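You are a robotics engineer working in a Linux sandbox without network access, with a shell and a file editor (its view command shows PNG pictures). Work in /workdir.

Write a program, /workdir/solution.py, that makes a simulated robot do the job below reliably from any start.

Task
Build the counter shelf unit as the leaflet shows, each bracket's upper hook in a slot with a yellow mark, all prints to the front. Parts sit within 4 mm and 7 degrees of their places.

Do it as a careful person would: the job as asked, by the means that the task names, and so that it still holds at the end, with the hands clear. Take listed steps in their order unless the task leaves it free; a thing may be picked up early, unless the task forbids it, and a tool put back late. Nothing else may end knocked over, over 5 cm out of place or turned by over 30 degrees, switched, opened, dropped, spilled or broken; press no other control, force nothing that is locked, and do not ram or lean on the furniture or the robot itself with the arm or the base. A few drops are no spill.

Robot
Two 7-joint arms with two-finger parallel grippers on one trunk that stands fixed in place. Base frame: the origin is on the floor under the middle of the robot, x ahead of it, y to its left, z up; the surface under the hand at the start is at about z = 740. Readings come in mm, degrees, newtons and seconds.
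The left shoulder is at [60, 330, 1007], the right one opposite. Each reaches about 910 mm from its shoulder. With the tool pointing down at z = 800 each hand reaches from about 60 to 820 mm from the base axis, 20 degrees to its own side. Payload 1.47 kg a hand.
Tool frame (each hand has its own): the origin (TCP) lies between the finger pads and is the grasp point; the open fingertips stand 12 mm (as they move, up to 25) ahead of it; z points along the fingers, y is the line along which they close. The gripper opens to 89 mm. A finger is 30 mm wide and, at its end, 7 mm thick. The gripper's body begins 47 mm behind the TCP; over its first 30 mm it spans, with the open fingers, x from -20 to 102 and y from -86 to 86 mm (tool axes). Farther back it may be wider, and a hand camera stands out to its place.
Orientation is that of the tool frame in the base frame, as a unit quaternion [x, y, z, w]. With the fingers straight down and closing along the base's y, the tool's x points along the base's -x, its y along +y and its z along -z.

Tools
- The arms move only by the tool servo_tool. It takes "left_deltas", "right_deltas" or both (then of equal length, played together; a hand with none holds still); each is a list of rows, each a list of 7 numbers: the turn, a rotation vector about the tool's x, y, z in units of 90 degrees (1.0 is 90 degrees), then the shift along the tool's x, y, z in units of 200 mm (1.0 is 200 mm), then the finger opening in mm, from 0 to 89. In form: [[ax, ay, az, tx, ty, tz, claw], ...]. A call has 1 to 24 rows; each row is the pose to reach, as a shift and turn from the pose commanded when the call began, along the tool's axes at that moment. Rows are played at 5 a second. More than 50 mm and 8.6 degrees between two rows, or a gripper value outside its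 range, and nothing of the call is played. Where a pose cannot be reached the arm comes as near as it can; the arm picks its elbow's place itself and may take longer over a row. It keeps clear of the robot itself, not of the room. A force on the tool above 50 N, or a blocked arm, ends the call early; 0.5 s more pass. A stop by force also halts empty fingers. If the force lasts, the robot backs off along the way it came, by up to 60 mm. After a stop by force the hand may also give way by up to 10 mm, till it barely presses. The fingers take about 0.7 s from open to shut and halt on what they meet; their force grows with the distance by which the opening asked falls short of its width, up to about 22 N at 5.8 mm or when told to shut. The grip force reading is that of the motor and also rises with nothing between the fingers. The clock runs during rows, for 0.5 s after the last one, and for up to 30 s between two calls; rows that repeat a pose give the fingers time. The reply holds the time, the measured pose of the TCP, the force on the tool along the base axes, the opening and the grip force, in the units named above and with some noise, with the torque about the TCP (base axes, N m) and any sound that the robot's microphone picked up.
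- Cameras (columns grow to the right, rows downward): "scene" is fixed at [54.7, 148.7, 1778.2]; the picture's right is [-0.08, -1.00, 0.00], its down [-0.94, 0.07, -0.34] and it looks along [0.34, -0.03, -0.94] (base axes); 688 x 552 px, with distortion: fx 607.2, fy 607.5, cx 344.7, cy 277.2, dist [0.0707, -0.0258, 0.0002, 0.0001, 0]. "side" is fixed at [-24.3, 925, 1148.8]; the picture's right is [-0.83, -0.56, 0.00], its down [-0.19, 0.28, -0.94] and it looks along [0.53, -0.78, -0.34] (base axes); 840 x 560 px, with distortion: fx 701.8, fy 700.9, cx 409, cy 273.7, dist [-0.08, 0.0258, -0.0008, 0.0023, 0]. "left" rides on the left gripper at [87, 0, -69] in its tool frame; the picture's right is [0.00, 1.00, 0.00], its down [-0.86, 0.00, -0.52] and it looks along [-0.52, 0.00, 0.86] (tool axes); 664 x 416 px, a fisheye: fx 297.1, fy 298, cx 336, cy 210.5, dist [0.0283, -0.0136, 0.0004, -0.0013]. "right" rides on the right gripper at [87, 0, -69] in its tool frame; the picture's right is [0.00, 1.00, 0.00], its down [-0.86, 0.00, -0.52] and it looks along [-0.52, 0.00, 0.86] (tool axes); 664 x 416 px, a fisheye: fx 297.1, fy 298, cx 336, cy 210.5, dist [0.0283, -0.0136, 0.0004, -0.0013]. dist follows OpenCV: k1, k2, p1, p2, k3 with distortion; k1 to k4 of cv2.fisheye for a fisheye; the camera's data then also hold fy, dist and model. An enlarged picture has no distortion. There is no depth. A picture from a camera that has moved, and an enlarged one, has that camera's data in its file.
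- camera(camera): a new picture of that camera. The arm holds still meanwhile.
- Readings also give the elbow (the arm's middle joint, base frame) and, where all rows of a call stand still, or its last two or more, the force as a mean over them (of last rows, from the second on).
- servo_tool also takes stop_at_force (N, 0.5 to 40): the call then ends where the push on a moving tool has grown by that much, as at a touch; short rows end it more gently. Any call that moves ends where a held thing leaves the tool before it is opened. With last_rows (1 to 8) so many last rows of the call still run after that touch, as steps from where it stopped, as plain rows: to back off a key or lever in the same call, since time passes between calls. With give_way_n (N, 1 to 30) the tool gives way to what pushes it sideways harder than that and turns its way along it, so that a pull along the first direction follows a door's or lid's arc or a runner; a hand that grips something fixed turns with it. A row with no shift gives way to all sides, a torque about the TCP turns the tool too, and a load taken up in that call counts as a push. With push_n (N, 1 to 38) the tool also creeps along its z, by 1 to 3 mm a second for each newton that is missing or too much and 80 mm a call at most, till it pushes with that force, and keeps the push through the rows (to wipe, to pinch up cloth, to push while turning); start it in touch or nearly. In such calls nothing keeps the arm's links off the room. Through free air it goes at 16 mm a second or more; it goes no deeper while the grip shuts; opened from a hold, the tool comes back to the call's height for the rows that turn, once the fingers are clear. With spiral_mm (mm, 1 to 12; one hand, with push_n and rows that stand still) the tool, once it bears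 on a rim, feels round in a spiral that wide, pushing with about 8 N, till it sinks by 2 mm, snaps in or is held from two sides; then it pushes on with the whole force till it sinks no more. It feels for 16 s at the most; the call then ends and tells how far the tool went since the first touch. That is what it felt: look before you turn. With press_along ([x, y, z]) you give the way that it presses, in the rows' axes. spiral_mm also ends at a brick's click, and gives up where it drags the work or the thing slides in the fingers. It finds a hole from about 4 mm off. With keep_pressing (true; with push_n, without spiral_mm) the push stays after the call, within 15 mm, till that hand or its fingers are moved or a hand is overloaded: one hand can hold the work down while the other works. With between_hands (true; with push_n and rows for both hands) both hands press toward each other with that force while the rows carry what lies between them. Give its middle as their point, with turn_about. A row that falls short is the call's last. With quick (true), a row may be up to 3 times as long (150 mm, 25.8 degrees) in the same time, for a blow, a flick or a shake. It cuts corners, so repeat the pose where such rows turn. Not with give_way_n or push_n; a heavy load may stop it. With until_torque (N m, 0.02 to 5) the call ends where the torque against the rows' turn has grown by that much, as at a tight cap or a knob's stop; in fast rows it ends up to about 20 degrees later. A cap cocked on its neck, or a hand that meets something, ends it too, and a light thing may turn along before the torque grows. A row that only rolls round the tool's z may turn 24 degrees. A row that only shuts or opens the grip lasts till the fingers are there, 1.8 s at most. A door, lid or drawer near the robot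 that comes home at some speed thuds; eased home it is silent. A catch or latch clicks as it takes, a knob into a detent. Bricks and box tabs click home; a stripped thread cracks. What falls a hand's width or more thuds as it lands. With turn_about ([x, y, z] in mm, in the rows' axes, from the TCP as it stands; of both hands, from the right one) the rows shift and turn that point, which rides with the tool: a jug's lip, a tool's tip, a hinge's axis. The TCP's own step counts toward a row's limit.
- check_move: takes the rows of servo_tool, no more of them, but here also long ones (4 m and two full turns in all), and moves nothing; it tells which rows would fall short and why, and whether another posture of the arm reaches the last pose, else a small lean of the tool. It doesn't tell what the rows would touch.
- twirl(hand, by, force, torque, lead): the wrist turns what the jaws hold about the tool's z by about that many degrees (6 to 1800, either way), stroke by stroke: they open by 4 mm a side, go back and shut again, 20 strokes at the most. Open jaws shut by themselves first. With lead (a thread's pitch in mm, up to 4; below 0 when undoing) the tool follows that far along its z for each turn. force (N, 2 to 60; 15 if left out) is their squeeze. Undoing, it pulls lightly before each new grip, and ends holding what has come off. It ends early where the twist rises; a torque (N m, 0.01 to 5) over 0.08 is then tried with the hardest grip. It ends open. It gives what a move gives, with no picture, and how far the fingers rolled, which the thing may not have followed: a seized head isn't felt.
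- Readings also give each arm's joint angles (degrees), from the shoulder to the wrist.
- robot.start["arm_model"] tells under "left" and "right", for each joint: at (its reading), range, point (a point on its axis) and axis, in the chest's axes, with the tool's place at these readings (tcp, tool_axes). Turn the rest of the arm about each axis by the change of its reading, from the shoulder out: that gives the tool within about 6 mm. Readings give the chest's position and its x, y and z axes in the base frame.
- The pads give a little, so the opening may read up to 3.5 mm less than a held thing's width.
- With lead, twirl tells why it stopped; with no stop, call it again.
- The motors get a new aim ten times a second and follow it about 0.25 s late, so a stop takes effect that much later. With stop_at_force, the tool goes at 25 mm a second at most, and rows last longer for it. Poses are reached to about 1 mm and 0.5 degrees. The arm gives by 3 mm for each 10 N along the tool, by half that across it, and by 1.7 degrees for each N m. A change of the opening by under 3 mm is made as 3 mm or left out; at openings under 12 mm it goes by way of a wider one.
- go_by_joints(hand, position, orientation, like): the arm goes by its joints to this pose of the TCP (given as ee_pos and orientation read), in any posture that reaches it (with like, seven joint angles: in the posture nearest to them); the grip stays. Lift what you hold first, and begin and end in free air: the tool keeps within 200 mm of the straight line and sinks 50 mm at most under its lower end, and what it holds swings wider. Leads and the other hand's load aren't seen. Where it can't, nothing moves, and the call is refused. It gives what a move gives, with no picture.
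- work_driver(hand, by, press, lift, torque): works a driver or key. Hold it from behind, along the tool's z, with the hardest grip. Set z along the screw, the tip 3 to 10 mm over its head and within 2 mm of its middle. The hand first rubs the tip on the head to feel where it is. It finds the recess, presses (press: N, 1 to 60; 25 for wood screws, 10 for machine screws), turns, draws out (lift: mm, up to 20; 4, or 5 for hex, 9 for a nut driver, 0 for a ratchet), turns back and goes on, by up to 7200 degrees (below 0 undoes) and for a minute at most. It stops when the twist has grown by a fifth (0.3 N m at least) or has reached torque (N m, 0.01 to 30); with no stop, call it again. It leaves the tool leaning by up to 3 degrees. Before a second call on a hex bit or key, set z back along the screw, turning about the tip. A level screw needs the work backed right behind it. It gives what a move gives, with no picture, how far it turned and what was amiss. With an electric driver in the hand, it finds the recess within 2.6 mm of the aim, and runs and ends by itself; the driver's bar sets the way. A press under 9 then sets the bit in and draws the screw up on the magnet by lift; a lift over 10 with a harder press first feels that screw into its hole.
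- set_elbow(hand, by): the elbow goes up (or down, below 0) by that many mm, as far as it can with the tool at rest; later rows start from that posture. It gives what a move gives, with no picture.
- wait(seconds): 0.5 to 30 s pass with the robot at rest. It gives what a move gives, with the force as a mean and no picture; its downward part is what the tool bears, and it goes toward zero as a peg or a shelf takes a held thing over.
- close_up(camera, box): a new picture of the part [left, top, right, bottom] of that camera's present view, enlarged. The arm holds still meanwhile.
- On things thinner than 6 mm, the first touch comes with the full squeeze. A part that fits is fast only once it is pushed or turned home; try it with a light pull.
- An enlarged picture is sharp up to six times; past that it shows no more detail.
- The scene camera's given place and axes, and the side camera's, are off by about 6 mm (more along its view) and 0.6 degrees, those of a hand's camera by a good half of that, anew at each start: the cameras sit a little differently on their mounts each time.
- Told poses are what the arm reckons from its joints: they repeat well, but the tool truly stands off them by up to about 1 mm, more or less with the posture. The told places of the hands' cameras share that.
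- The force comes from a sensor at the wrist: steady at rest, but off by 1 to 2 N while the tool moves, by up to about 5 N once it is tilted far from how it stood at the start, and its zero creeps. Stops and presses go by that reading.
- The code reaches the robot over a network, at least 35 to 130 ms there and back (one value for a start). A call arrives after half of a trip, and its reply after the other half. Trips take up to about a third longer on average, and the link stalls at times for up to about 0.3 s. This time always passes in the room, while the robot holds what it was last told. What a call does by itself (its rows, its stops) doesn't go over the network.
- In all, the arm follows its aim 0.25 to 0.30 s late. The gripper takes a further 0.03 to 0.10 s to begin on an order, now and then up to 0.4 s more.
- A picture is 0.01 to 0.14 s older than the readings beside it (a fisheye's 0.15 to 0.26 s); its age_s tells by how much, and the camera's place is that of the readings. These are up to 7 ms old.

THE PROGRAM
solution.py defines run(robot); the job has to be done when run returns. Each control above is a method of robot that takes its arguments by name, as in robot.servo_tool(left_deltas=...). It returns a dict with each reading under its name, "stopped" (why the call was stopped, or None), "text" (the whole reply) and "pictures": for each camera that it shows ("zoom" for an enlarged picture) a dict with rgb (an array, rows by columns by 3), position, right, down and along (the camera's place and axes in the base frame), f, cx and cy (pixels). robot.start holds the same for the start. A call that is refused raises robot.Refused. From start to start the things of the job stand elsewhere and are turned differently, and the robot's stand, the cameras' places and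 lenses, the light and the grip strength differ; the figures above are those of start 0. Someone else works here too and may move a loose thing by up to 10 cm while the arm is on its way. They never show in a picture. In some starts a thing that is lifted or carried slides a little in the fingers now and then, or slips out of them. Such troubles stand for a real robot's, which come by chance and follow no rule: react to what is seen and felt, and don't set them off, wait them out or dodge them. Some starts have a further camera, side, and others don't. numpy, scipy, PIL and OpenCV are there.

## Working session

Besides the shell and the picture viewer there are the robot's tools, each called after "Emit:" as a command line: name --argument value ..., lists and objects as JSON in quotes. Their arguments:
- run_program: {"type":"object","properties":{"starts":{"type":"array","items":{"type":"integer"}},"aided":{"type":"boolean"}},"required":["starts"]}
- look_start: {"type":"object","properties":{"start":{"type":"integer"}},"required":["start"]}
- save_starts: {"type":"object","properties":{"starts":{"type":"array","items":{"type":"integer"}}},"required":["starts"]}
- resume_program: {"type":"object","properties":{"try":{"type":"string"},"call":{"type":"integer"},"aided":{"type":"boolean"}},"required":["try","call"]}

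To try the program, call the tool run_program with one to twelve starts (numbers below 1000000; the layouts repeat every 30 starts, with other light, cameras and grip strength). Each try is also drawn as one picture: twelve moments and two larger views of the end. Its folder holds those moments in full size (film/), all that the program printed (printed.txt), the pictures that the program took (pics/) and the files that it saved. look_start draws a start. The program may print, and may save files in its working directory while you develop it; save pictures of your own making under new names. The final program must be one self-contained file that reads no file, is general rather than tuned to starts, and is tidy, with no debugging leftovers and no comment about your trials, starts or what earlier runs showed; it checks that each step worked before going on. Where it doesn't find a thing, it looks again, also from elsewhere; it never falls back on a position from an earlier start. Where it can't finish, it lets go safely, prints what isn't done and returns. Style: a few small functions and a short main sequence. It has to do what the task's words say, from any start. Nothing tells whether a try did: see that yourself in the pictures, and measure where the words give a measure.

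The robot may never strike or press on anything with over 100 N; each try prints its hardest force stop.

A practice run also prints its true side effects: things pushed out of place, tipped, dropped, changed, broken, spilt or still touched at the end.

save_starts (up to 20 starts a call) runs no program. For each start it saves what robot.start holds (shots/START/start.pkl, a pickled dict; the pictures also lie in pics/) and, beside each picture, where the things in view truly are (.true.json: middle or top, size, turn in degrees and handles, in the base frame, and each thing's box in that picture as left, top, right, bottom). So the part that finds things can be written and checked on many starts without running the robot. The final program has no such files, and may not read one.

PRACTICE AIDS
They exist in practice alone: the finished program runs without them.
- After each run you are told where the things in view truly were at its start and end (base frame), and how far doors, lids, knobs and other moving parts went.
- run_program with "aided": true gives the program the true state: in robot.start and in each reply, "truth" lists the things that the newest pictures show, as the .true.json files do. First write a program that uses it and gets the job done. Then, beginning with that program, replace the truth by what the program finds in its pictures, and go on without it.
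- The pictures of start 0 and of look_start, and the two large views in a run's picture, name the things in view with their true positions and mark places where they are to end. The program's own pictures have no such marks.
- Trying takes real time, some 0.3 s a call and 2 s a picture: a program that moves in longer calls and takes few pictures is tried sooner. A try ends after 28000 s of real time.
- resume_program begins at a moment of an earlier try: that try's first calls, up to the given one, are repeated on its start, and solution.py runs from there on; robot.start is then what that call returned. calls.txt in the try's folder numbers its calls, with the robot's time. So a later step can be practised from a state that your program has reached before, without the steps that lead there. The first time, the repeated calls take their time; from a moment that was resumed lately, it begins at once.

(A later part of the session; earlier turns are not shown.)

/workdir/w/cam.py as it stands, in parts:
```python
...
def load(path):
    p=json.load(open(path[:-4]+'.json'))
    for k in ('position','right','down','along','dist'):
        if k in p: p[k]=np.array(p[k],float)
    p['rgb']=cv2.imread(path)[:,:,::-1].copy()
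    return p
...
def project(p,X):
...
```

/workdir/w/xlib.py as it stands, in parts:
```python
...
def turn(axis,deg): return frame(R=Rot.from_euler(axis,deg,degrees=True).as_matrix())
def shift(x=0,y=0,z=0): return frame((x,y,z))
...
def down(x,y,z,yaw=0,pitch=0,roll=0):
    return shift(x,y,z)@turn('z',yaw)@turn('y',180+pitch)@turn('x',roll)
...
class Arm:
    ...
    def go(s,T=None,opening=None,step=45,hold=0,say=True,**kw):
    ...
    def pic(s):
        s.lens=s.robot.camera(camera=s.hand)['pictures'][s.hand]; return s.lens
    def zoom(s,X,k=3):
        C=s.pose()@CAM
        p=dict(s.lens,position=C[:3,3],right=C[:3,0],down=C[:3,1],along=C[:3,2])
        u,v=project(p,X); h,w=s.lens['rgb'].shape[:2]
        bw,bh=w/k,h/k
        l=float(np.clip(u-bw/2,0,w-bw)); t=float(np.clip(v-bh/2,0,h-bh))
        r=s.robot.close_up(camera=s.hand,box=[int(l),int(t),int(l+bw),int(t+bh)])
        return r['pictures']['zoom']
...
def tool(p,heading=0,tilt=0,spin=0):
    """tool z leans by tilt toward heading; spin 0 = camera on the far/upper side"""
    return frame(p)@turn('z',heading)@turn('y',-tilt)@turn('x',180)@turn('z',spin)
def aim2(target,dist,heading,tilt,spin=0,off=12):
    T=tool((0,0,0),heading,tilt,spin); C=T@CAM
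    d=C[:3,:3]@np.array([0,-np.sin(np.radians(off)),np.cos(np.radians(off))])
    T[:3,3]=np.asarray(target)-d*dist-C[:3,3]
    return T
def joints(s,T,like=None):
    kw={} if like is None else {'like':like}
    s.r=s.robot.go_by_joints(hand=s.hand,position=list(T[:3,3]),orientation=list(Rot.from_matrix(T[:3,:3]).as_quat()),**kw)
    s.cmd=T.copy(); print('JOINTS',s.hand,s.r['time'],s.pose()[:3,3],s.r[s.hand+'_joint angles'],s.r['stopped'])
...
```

View /workdir/w/m1.png

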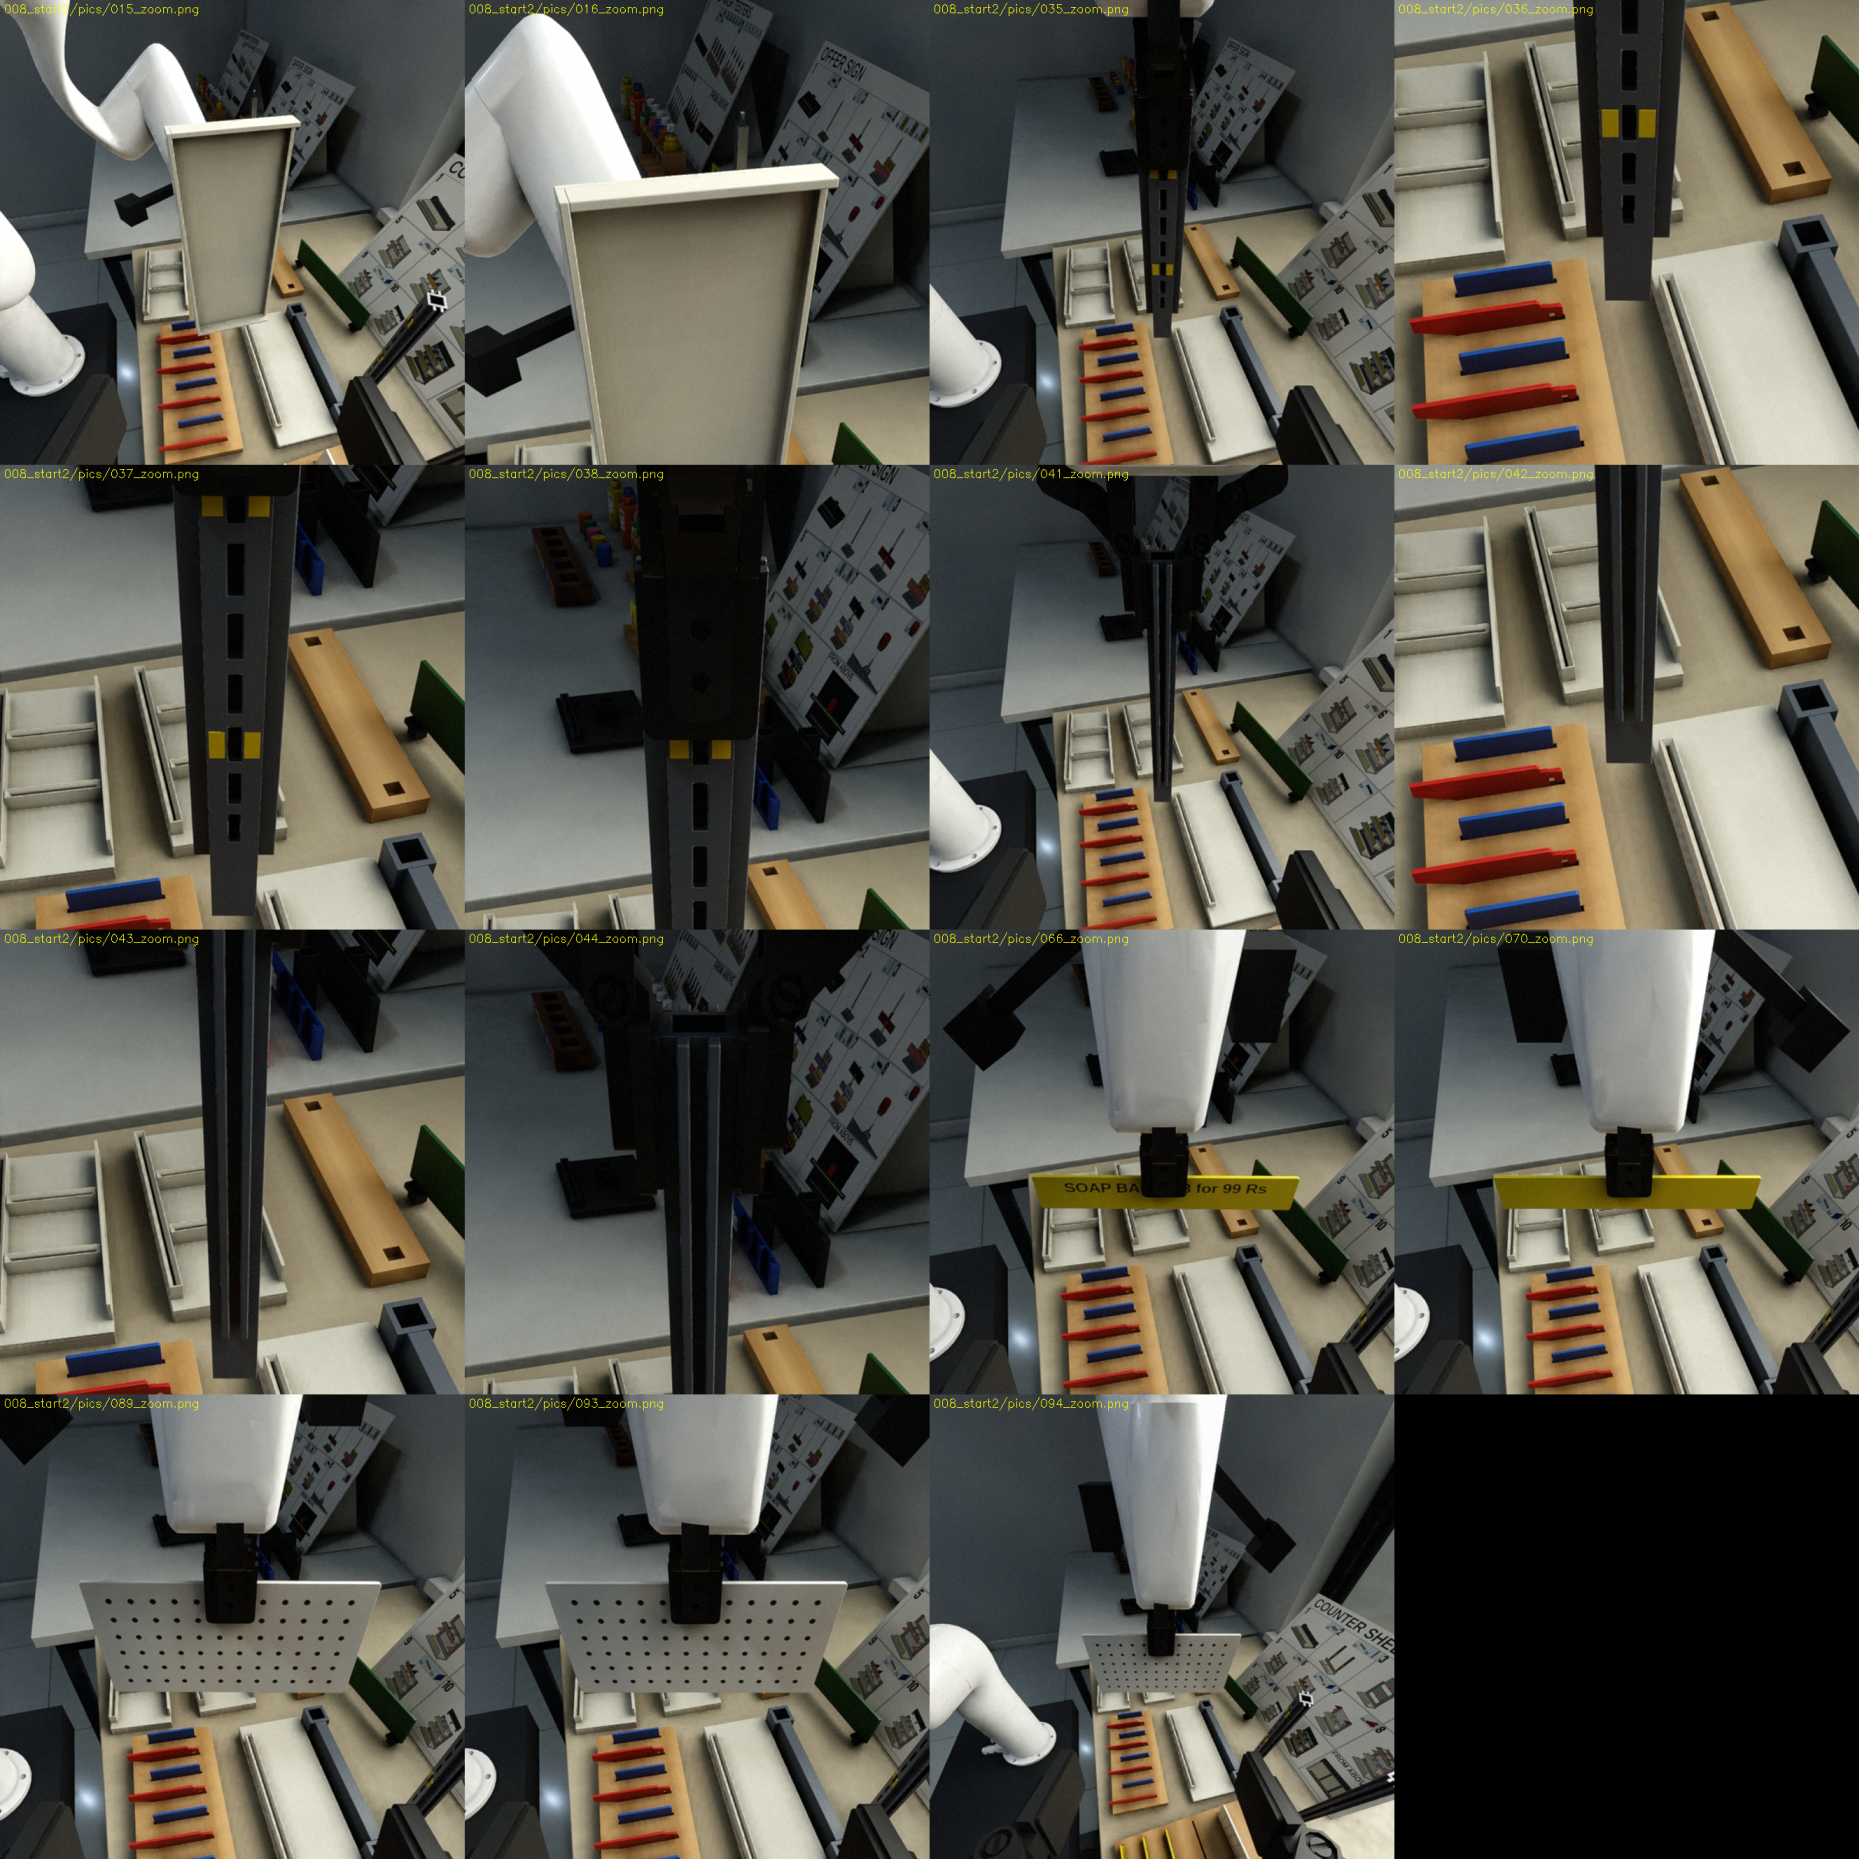

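```bash
cd /workdir; cat >> w/cam.py <<'E'
def rect(p,o,u,v,ur,vr,res=8,gain=1.0,tick=5):
    """plane view; u to the right, v up; ticks in mm"""
    o,u,v=map(lambda a:np.array(a,float),(o,u,v))
    us=np.arange(ur[0],ur[1],1/res); vs=np.arange(vr[1],vr[0],-1/res)
    X=o+us[None,:,None]*u+vs[:,None,None]*v
    uv=project(p,X).astype(np.float32)
    im=cv2.remap(p['rgb'],uv[...,0],uv[...,1],cv2.INTER_CUBIC)[:,:,::-1].astype(float)
    im=(255*(np.clip(im,0,255)/255)**(1/gain)).astype(np.uint8).copy()
    ov=im.copy()
    for a in range(int(np.ceil(ur[0]/tick))*tick,int(ur[1]),tick):
        x=int(round((a-ur[0])*res)); cv2.line(ov,(x,0),(x,im.shape[0]),(0,255,255),1)
    for a in range(int(np.ceil(vr[0]/tick))*tick,int(vr[1]),tick):
        y=int(round((vr[1]-a)*res)); cv2.line(ov,(0,y),(im.shape[1],y),(0,255,255),1)
    im=cv2.addWeighted(im,.8,ov,.2,0)
    for a in range(int(np.ceil(ur[0]/tick/2))*tick*2,int(ur[1]),tick*2):
        cv2.putText(im,str(a),(int((a-ur[0])*res)-8,12),0,0.4,(0,255,0),1)
    for a in range(int(np.ceil(vr[0]/tick/2))*tick*2,int(vr[1]),tick*2):
        cv2.putText(im,str(a),(0,int((vr[1]-a)*res)+4),0,0.4,(0,255,0),1)
    return im
def stack(ims,out,vertical=True):
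    if vertical:
        w=max(i.shape[1] for i in ims); M=np.vstack([np.pad(i,((0,4),(0,w-i.shape[1]),(0,0))) for i in ims])
    else:
        h=max(i.shape[0] for i in ims); M=np.hstack([np.pad(i,((0,h-i.shape[0]),(0,4),(0,0))) for i in ims])
    if out: cv2.imwrite(out,M)
    return M
E
cat > w/ba.py <<'E'
import sys; sys.path.insert(0,'/workdir/w')
from cam import *
from scipy.spatial.transform import Rotation as Rot
from scipy.optimize import least_squares
def rays(p,uv):
    if 'dist' in p:
        K=np.array([[p['f'],0,p['cx']],[0,p['fy'],p['cy']],[0,0,1]])
        x=(uv-[p['cx'],p['cy']])/[p['f'],p['fy']]; td=np.linalg.norm(x,axis=1); t=td.copy(); d=p['dist']
        for _ in range(8): t=td/(1+t*t*(d[0]+t*t*(d[1]+t*t*(d[2]+t*t*d[3]))))
        return np.c_[x/td[:,None]*np.sin(t)[:,None],np.cos(t)]
    r=np.c_[(uv-[p['cx'],p['cy']])/p['f'],np.ones(len(uv))]; return r/np.linalg.norm(r,axis=1)[:,None]
def fix(p,x):
    R=np.array([p['right'],p['down'],p['along']]).T
    R2=R@Rot.from_rotvec(x[3:],degrees=True).as_matrix()
    return dict(p,position=p['position']+R@x[:3],right=R2[:,0],down=R2[:,1],along=R2[:,2])
def ba(files):
    P=[load(f) for f in files]; sift=cv2.SIFT_create(3000,contrastThreshold=0.02)
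    K=[sift.detectAndCompute(cv2.cvtColor(p['rgb'],cv2.COLOR_RGB2GRAY),None) for p in P]
    M=[]
    for i in range(len(P)):
        for j in range(i):
            if np.linalg.norm(P[i]['position']-P[j]['position'])<20: continue
            ms=[a for a,b in cv2.BFMatcher().knnMatch(K[i][1],K[j][1],k=2) if a.distance<.75*b.distance]
            if len(ms)<8: continue
            a=rays(P[i],np.array([K[i][0][m.queryIdx].pt for m in ms])); b=rays(P[j],np.array([K[j][0][m.trainIdx].pt for m in ms]))
            M.append((i,j,a,b))
    def res(x):
        Q=[fix(p,x) for p in P]; out=[]
        for i,j,a,b in M:
            A=a@np.array([Q[i]['right'],Q[i]['down'],Q[i]['along']]); B=b@np.array([Q[j]['right'],Q[j]['down'],Q[j]['along']])
            t=Q[j]['position']-Q[i]['position']; n=np.cross(t,A); m=np.cross(t,B)
            out.append((n*B).sum(1)/np.sqrt((n*n).sum(1)+(m*m).sum(1))*1000)
        return np.concatenate(out+[x[:3]/3,x[3:]/.4])
    x=np.zeros(6)
    for s in (8,3,1): x=least_squares(res,x,loss='cauchy',f_scale=s).x
    r=res(x); print(x.round(2),len(r),(abs(r)<2).sum(),np.median(abs(r[abs(r)<5])))
    return x
if __name__=='__main__':
    g=lambda r,ns:[glob.glob(f'/workdir/runs/{r:03d}_*/pics/{n:03d}_*.png')[0] for n in ns]
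    ba(g(6,[21,22,23,27,33,34])+g(7,[20,23,52])+g(8,[14,15,35,36,94])+['/workdir/runs/006_start2/pics/000_right.png'])
    ba(g(6,[5,6,10,11,16,17])+g(7,[10,18,19,46])+g(8,[27,30,59,83])+['/workdir/runs/006_start2/pics/000_left.png'])
E
python3 w/ba.py
```

```text
[ 1.26 -2.31  0.12 -0.01 -0.25 -0.17] 10676 3259 0.8338427721703172
[ 1.36 -0.6  -2.68 -0.16 -0.32  0.09] 5972 878 1.1143426560495175
```

```bash
cd /workdir; cat > w/m.py <<'E'
import sys; sys.path.insert(0,'/workdir/w')
from ba import *
XR=np.array([1.26,-2.31,0.12,-0.01,-0.25,-0.17]); XL=np.array([1.36,-0.6,-2.68,-0.16,-0.32,0.09])
def G(r,n,x=XR): return fix(load(glob.glob(f'/workdir/runs/{r:03d}_*/pics/{n:03d}_*.png')[0]),x)
E
python3 - <<'E'
import sys; sys.path.insert(0,'/workdir/w')
from m import *
a=rect(G(7,21),[399.6,198.3,954.7],[1,0,0],[0,0,1],(-55,55),(-55,5),res=9,gain=1.5)
b=rect(G(7,22),[399.6,198.3,954.7],[1,0,0],[0,0,1],(20,55),(-52,-2),res=16,gain=1.5)
c=rect(G(7,53),[400.1,280.4-111.5,960.1],[1,0,0],[0,0,1],(-55,55),(-38,12),res=9,gain=1)
d=rect(G(7,23),[399.6,199.8,954.7],[1,0,0],[0,0,1],(-125,95),(-40,190),res=3.3,gain=1.8,tick=10)
stack([stack([a,c],None),b],'w/m1.png',False)
e=rect(G(8,94),[380.4,199.7,1080],[-np.cos(np.radians(165)),-np.sin(np.radians(165)),0],[0,0,1],(-125,125),(-40,190),res=3.3,gain=1.8,tick=10)
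stack([d,e],'w/m2.png',False)
E
```

```text
(no output)
```

View /workdir/w/m1.png

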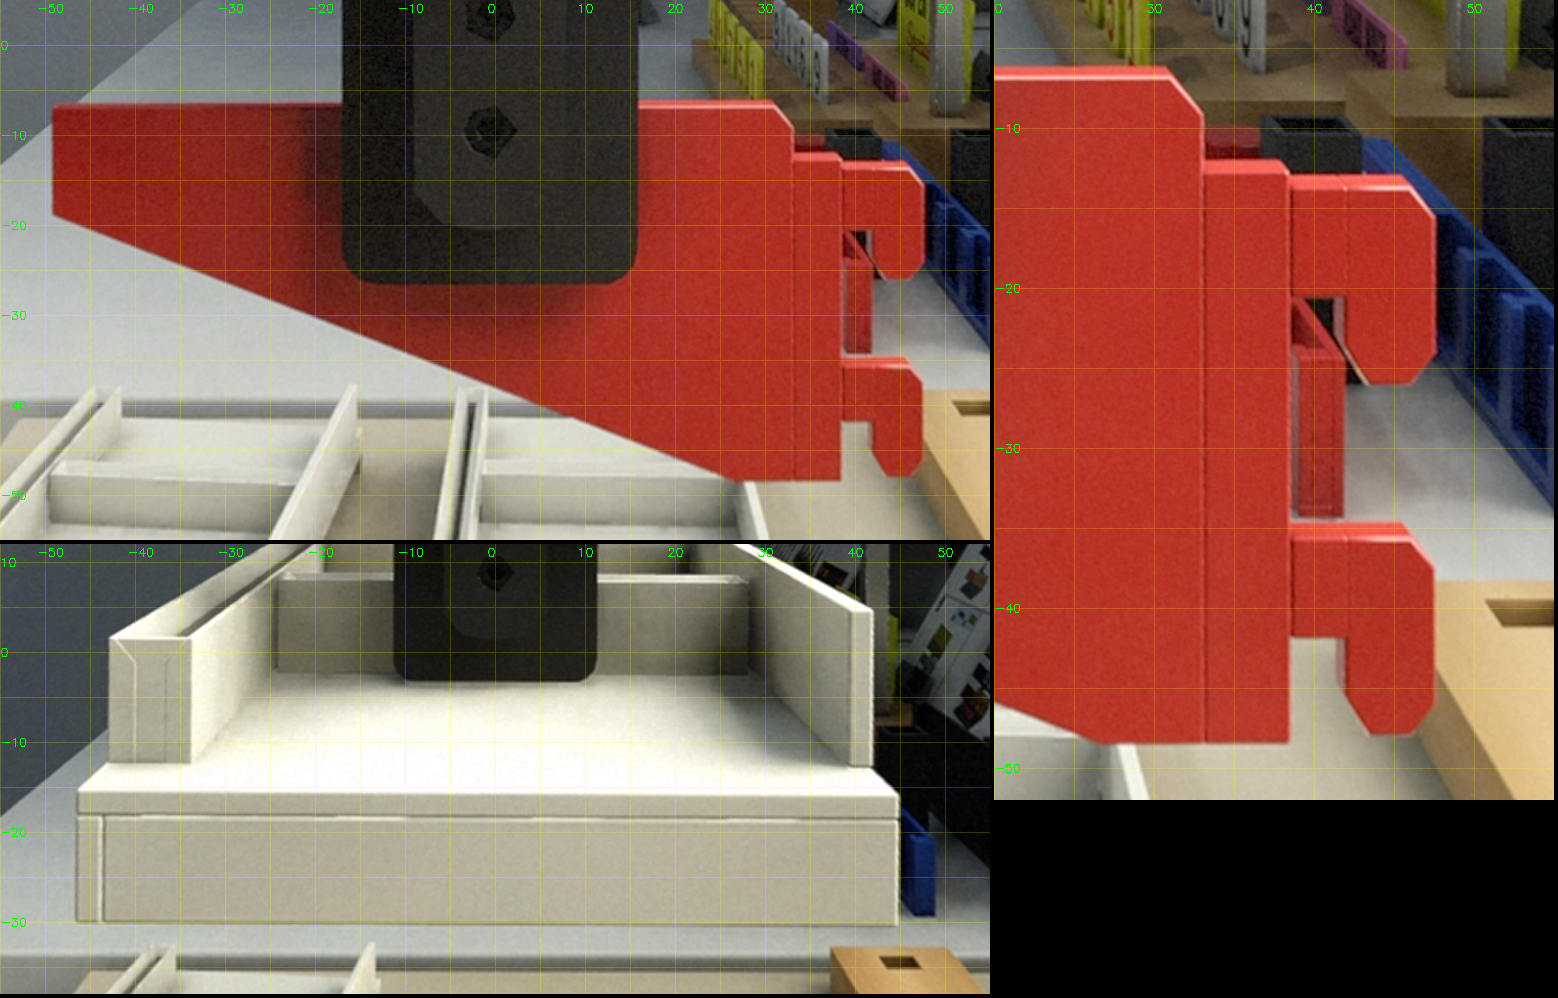

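View /workdir/w/m2.png

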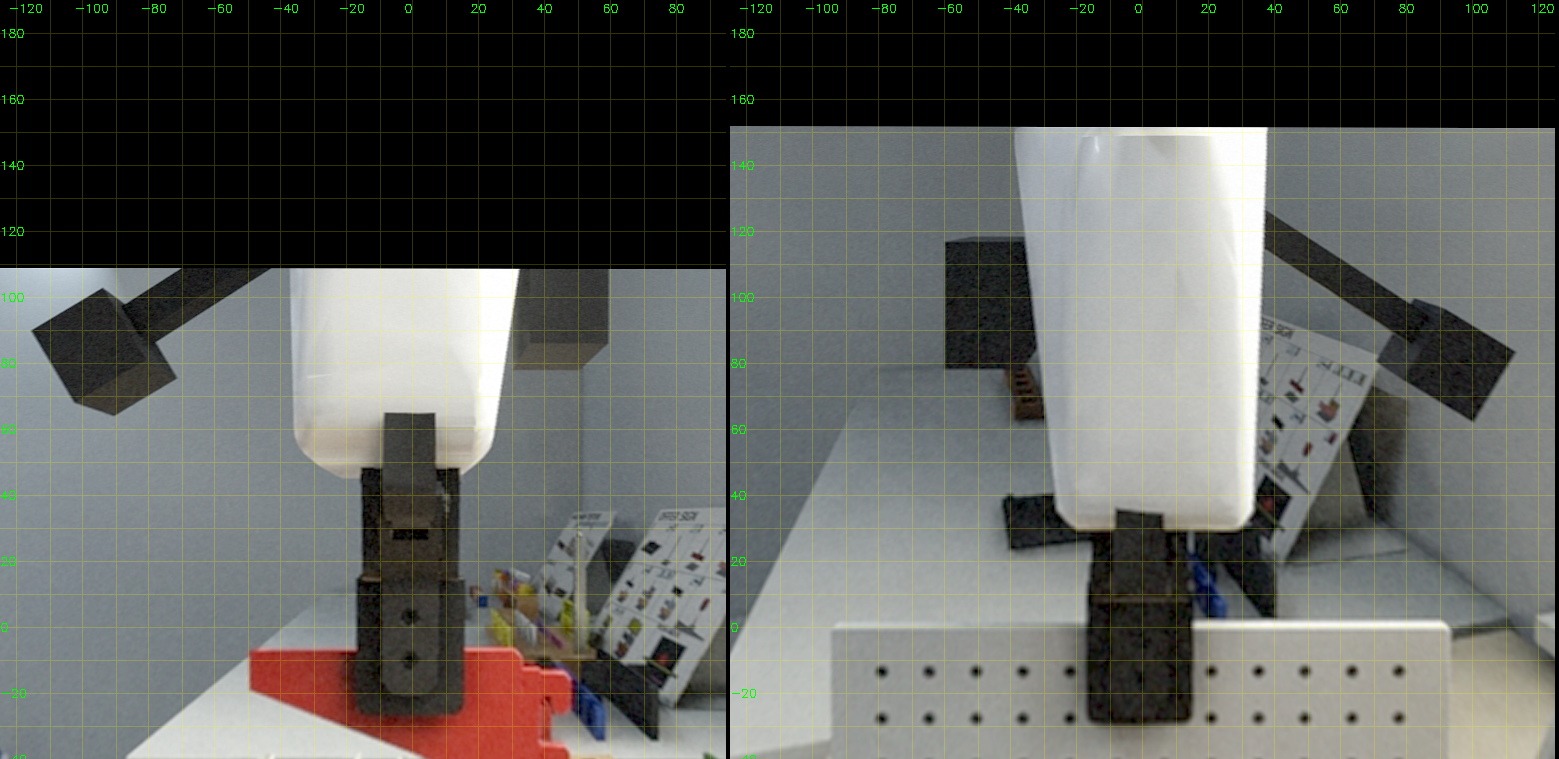

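```bash
cd /workdir; python3 - <<'E'
import sys; sys.path.insert(0,'/workdir/w')
from m import *
c,s=np.cos(np.radians(-15)),np.sin(np.radians(-15))
u=np.array([c,s,0]); n=np.array([s,-c,0])
o=np.array([380,200,1140-220.])+10*n
a=rect(G(8,36),o,u,[0,0,1],(-22,22),(-5,125),res=9,gain=1.8)
b=rect(G(8,37),o,u,[0,0,1],(-22,22),(75,205),res=9,gain=2.2)
e=rect(G(8,42),o,u,[0,0,1],(-22,22),(-5,125),res=9,gain=2.2)
t=rect(G(6,28),[622,0,972],[np.cos(.07),np.sin(.07),0],[-np.sin(.07),np.cos(.07),0],(-22,22),(-16,16),res=14,gain=1)
f=rect(G(6,7,XL),[488,205,783],[-.0349,-.9994,0],[.9994,-.0349,0],(-130,-80),(25,70),res=12,gain=1.3)
stack([a,b,e,stack([t,f],None)],'w/m1.png',False)
a=rect(G(6,6,XL),[488,205,771],[-.0349,-.9994,0],[.9994,-.0349,0],(-135,135),(-75,75),res=6,gain=1.1)
b=rect(G(6,11,XL),[296,486,770],[-.1045,-.9945,0],[.9945,-.1045,0],(-135,135),(-55,55),res=6,gain=1)
stack([a,b],'w/m2.png')
E
```

```text
(no output)
```

View /workdir/w/m1.png

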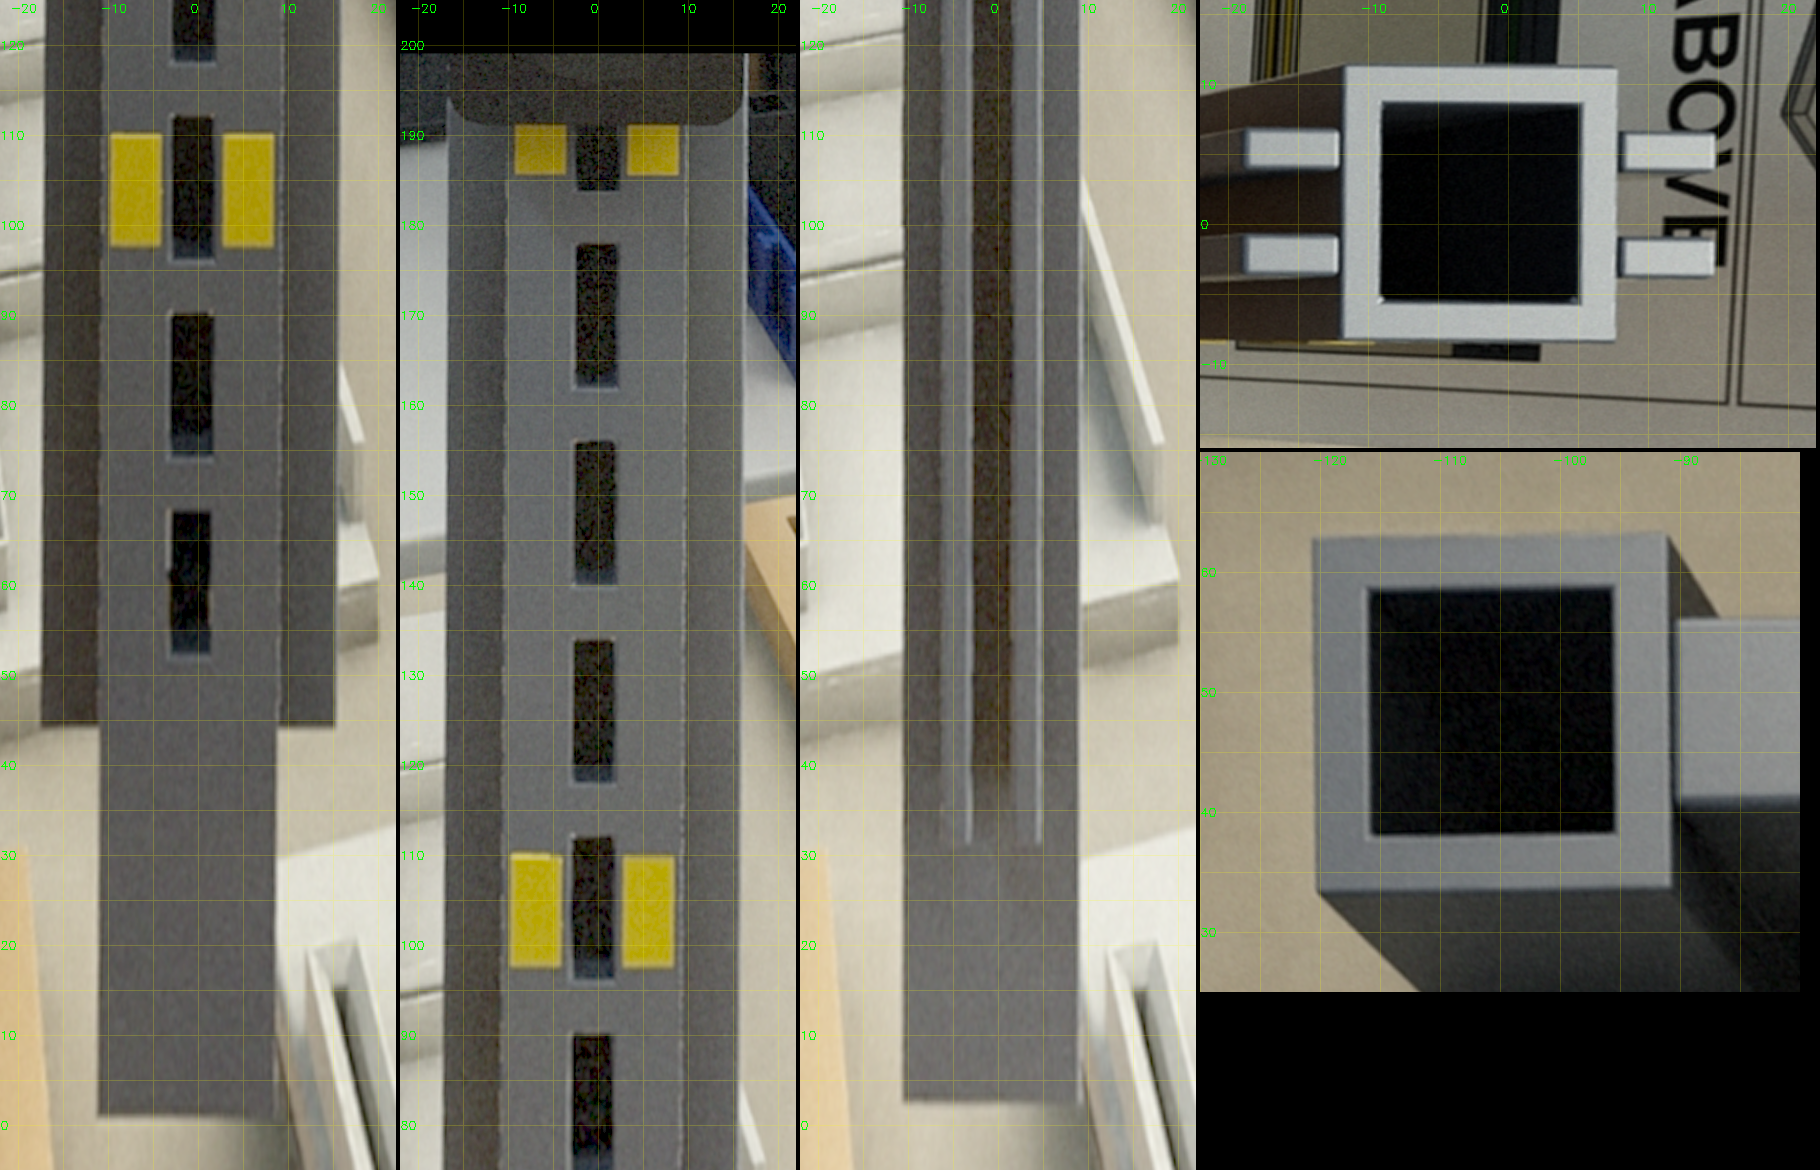

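View /workdir/w/m2.png

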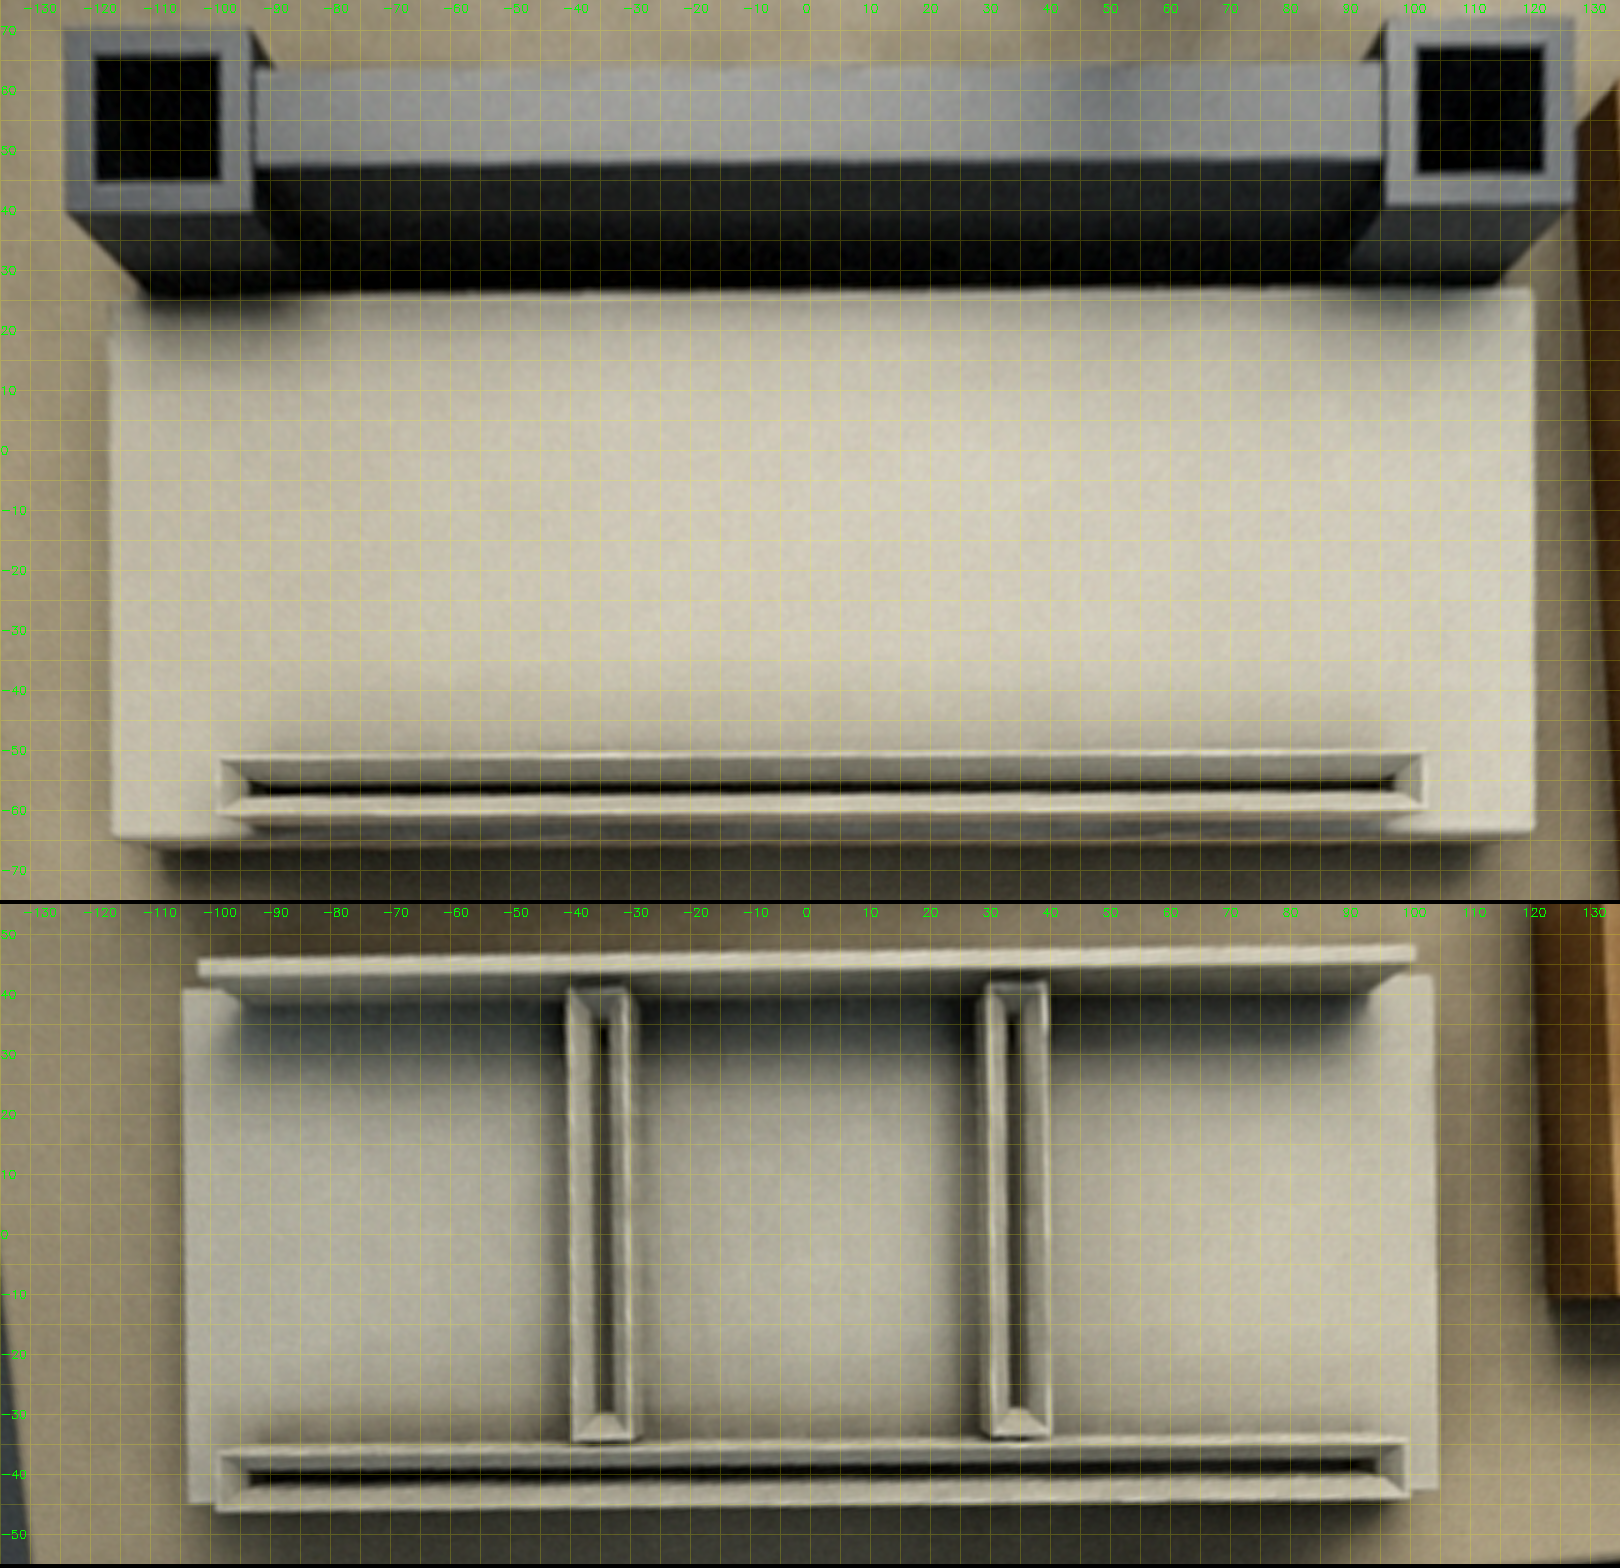

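```bash
cd /workdir; python3 - <<'E'
import sys; sys.path.insert(0,'/workdir/w')
from m import *
def ray(p,uv): return p['position'],(rays(p,np.array([uv],float))@np.array([p['right'],p['down'],p['along']]))[0]
def tri(*rs):
    A=sum(np.eye(3)-np.outer(d,d) for o,d in rs); b=sum((np.eye(3)-np.outer(d,d))@o for o,d in rs); return np.linalg.solve(A,b)
a=tri(ray(G(6,17,XL),(108,414)),ray(G(6,6,XL),(384.6,591.8))); print(a)
o,d=ray(G(6,17,XL),(547,366)); b=o+d*(a[2]-o[2])/d[2]; print(b,np.linalg.norm(a-b),(a+b)/2,np.degrees(np.arctan2(*(b-a)[1::-1])))
E
```

```text
[650.45465363 241.10597322 812.81877811]
[616.5969489  477.66547742 812.81877811] 238.970172196399 [633.52580127 359.38572532 812.81877811] 98.14517176432578
```

```bash
cd /workdir; cat > w/e4.py <<'E'
def run(robot):
    L=Arm(robot,'left'); R=Arm(robot,'right')
    R.go(down(380,-250,1050)); L.go(down(380,380,1050))
    R.joints(tool((380,-200,1050),20,0,0),like=[20,-15,0,115,0,80,0])
    L.joints(tool((450,330,1060),0,0,90),like=[-10,-15,0,115,0,80,-90])
    P=np.array([380,200,1030.])
    L.go(down(633.5,359.4,900,yaw=98.1),opening=40); L.pic(); L.go(down(633.5,359.4,812,yaw=98.1),step=30); L.go(opening=0);L.pic()
    L.go(down(633.5,359.4,950,yaw=98.1),step=30); L.go(down(400,330,1050,yaw=98.1),hold=3)
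    R.go(aim2(P,260,75,100,off=12))
    L.go(down(380,200,1050,yaw=165),hold=3); R.pic(); R.zoom(P,1.9); R.zoom(P+[100,-27,-35],6)
    L.go(down(380,300,1050,yaw=75),hold=3); L.zoom([380,300,990],2);  R.zoom(P+[-27,0,-35],6)
    R.go(tool((350,-250,1100),30,20,0))
    L.go(down(633.5,359.4,950,yaw=98.1)); L.go(down(633.5,359.4,812.3,yaw=98.1),step=20); L.go(opening=40); L.go(down(633.5,359.4,1000,yaw=98.1))
    B=shift(488,205,740)@turn('z',-92)
    L.go(B@down(0,50,200,yaw=180),opening=40); L.pic(); L.go(B@down(0,50,45,yaw=180),step=30,hold=3); print(L.r['text']); L.go(opening=0,hold=3)
    L.go(B@down(0,50,100,yaw=180),step=10,hold=4); print(L.r['text']); L.pic()
    L.go(B@down(0,-20,310,yaw=180),step=30); L.go(down(380,310,1050,yaw=75),step=30,hold=4); print(L.r['text'])
    R.go(aim2(P,260,75,100,off=12)); R.pic(); R.zoom(P+[-40,0,-15],2.8)
    L.go(down(380,200,1050,yaw=165),hold=3); R.pic(); R.zoom(P,1.6)
    R.go(tool((350,-250,1100),30,20,0))
    L.go(B@down(0,-20,310,yaw=180));L.go(B@down(0,50,100,yaw=180),step=30); L.go(B@down(0,50,45.3,yaw=180),step=10); L.go(opening=40); L.go(B@down(0,50,200,yaw=180))
E
cat w/xlib.py w/e4.py > solution.py
```

```text
(no output)
```

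Emit:
run_program --starts '[2]'

```text
start 2: the program ran to its end; ended at 78 s after 44 calls; force stops 0; side effects: none; picture: runs/009_start2/film.png
truly, at the start (base frame, mm): shelf base middle [488.0, 205.0, 761.0], turned -92.0 degrees; slotted upright middle [622.0, 0.0, 856.0], turned 4.0 degrees; back panel middle [408.0, -47.0, 794.0], turned -88.0 degrees; slotted upright middle [602.0, 139.0, 856.0], turned -124.0 degrees; back panel middle [463.0, -45.0, 794.0], turned -88.0 degrees; shelf bracket middle [312.0, 299.0, 765.0], turned -94.0 degrees; shelf divider middle [327.0, 330.0, 764.0], turned -4.0 degrees; shelf bracket middle [307.0, 238.0, 765.0], turned -94.0 degrees; shelf divider middle [323.0, 268.0, 764.0], turned -4.0 degrees; metal shelf middle [296.0, 486.0, 757.0], turned -96.0 degrees; price fence middle [313.0, -50.0, 761.0], turned -88.0 degrees; shelf bracket middle [303.0, 176.0, 765.0], turned -94.0 degrees; shelf divider middle [318.0, 206.0, 764.0], turned -4.0 degrees; shelf bracket middle [299.0, 114.0, 765.0], turned -94.0 degrees; shelf divider middle [314.0, 144.0, 764.0], turned -4.0 degrees; metal shelf middle [427.0, 489.0, 757.0], turned -92.0 degrees
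truly, at the end (base frame, mm): shelf base middle [517.0, 232.0, 761.0], turned -91.0 degrees; slotted upright middle [622.0, 0.0, 856.0], turned 4.0 degrees; back panel middle [408.0, -47.0, 794.0], turned -88.0 degrees; slotted upright middle [602.0, 139.0, 856.0], turned -124.0 degrees; back panel middle [463.0, -45.0, 794.0], turned -88.0 degrees; shelf bracket middle [312.0, 299.0, 765.0], turned -94.0 degrees; shelf divider middle [327.0, 330.0, 764.0], turned -4.0 degrees; shelf bracket middle [307.0, 238.0, 765.0], turned -94.0 degrees; shelf divider middle [323.0, 268.0, 764.0], turned -4.0 degrees; metal shelf middle [296.0, 486.0, 757.0], turned -96.0 degrees; price fence middle [313.0, -50.0, 761.0], turned -88.0 degrees; shelf bracket middle [303.0, 176.0, 765.0], turned -94.0 degrees; shelf divider middle [318.0, 206.0, 764.0], turned -4.0 degrees; shelf bracket middle [299.0, 114.0, 765.0], turned -94.0 degrees; shelf divider middle [314.0, 144.0, 764.0], turned -4.0 degrees; metal shelf middle [427.0, 489.0, 757.0], turned -92.0 degrees
1.0, 0.0001], [0.0, -0.0001, 1.0]]
stopped in row 8 (left hand): the held thing left the tool; the commanded pose is now the measured one
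left t 56.0 at [ 468.   205.7 1049.8] err [-0.    0.01  0.2 ] [-0.   -0.16 -0.06] F [-0.1, -0.2, 0.1] o 0.0 j [8.4, -10.3, 7.9, 114.3, 1.3, 76.0, -76.1]
left t 58.4 at [ 380.2  310.  1049.4] err [-0.05 -0.19  0.6 ] [ 0.11  0.23 -0.05] F [0.3, -0.2, 0.1] o 0.0 j [6.5, -31.2, -2.4, 132.0, -1.1, 79.1, -100.3]
time: 58.4
left_ee_pos: [380.2, 310.0, 1049.4]
left_orientation: [-0.609, 0.793, -0.002, -0.001]
left_force: [0.3, -0.2, 0.1]
left_mean force: [-0.03, 0.2, -0.04]
left_ft_torque: [0.02, 0.04, 0.0]
left_opening: 0.0
left_finger_force: 22.6
left_joint angles: [6.5, -31.2, -2.4, 132.0, -1.1, 79.1, -100.3]
left_elbow: [-46.0, 344.2, 1285.0]
right_ee_pos: [350.2, -249.4, 1100.2]
right_orientation: [0.951, 0.255, 0.169, -0.047]
right_force: [0.3, 0.9, -1.5]
right_mean force: [0.56, 0.72, -1.46]
right_ft_torque: [-0.11, 0.01, -0.02]
right_opening: 89.0
right_finger_force: 0.2
right_joint angles: [20.6, -51.5, -6.0, 141.5, 0.2, 70.2, -14.0]
right_elbow: [-122.0, -404.0, 1230.0]
left joints allow a turn about the tool's z of: [150.0, -360.0]
chest position: [-0.0, -0.0, 1007.1]
chest axes: [[1.0, 0.0, 0.0], [0.0, 1.0, 0.0], [0.0, 0.0, 1.0]]
right t 61.4 at [335.3  33.6 998.9] err [ 0.85 -0.11  1.48] [-0.06 -0.11  0.08] F [2.4, -0.2, -1.8] o 89.0 j [129.7, -96.2, -107.6, 165.4, -31.8, -41.4, -81.0]
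left t 65.0 at [ 379.8  199.9 1050.2] err [-0.17  0.15 -0.2 ] [ 0.08 -0.24  0.06] F [0.2, 0.2, -0.2] o 0.0 j [-8.2, -28.9, 23.9, 127.8, 11.4, 79.4, -4.1]
right t 68.0 at [ 349.3 -249.8 1098.9] err [-0.85 -0.52  0.86] [0.27 0.12 0.39] F [0.7, 0.5, -1.5] o 89.0 j [17.5, -51.4, -4.2, 141.7, 2.5, 70.3, -15.9]
left t 71.4 at [ 466.6  205.3 1049.2] err [0.45 1.4  0.8 ] [-0.   -0.16 -0.06] F [0.1, -0.1, 0.0] o 0.0 j [1.5, -10.8, 14.2, 114.5, 2.6, 76.0, -77.1]
left t 73.7 at [536.7 202.7 840. ] err [0.6  1.25 0.  ] [-0.08 -0.08 -0.06] F [0.2, 0.0, -0.1] o 0.0 j [2.1, 14.7, 13.3, 121.4, -4.9, 44.5, -73.5]
left t 75.5 at [537.2 203.1 785.3] err [0.18 0.76 0.  ] [-0.08 -0.08 -0.06] F [0.0, 0.3, -0.2] o 0.0 j [2.9, 21.2, 12.2, 122.8, -7.5, 36.7, -71.7]
left t 76.7 at [532.8 202.3 784.6] err [1.13 5.13 0.7 ] [-0.49 -0.15 -0.06] F [-7.3, 0.2, 0.9] o 40.3 j [2.9, 21.0, 12.3, 123.4, -7.3, 36.8, -71.6]
left t 78.2 at [537.3 202.7 940.6] err [ 0.58  0.65 -0.6 ] [-0.   -0.16 -0.06] F [0.1, -0.1, -0.2] o 40.0 j [1.1, 6.2, 14.4, 114.3, -1.9, 59.7, -75.6]
```

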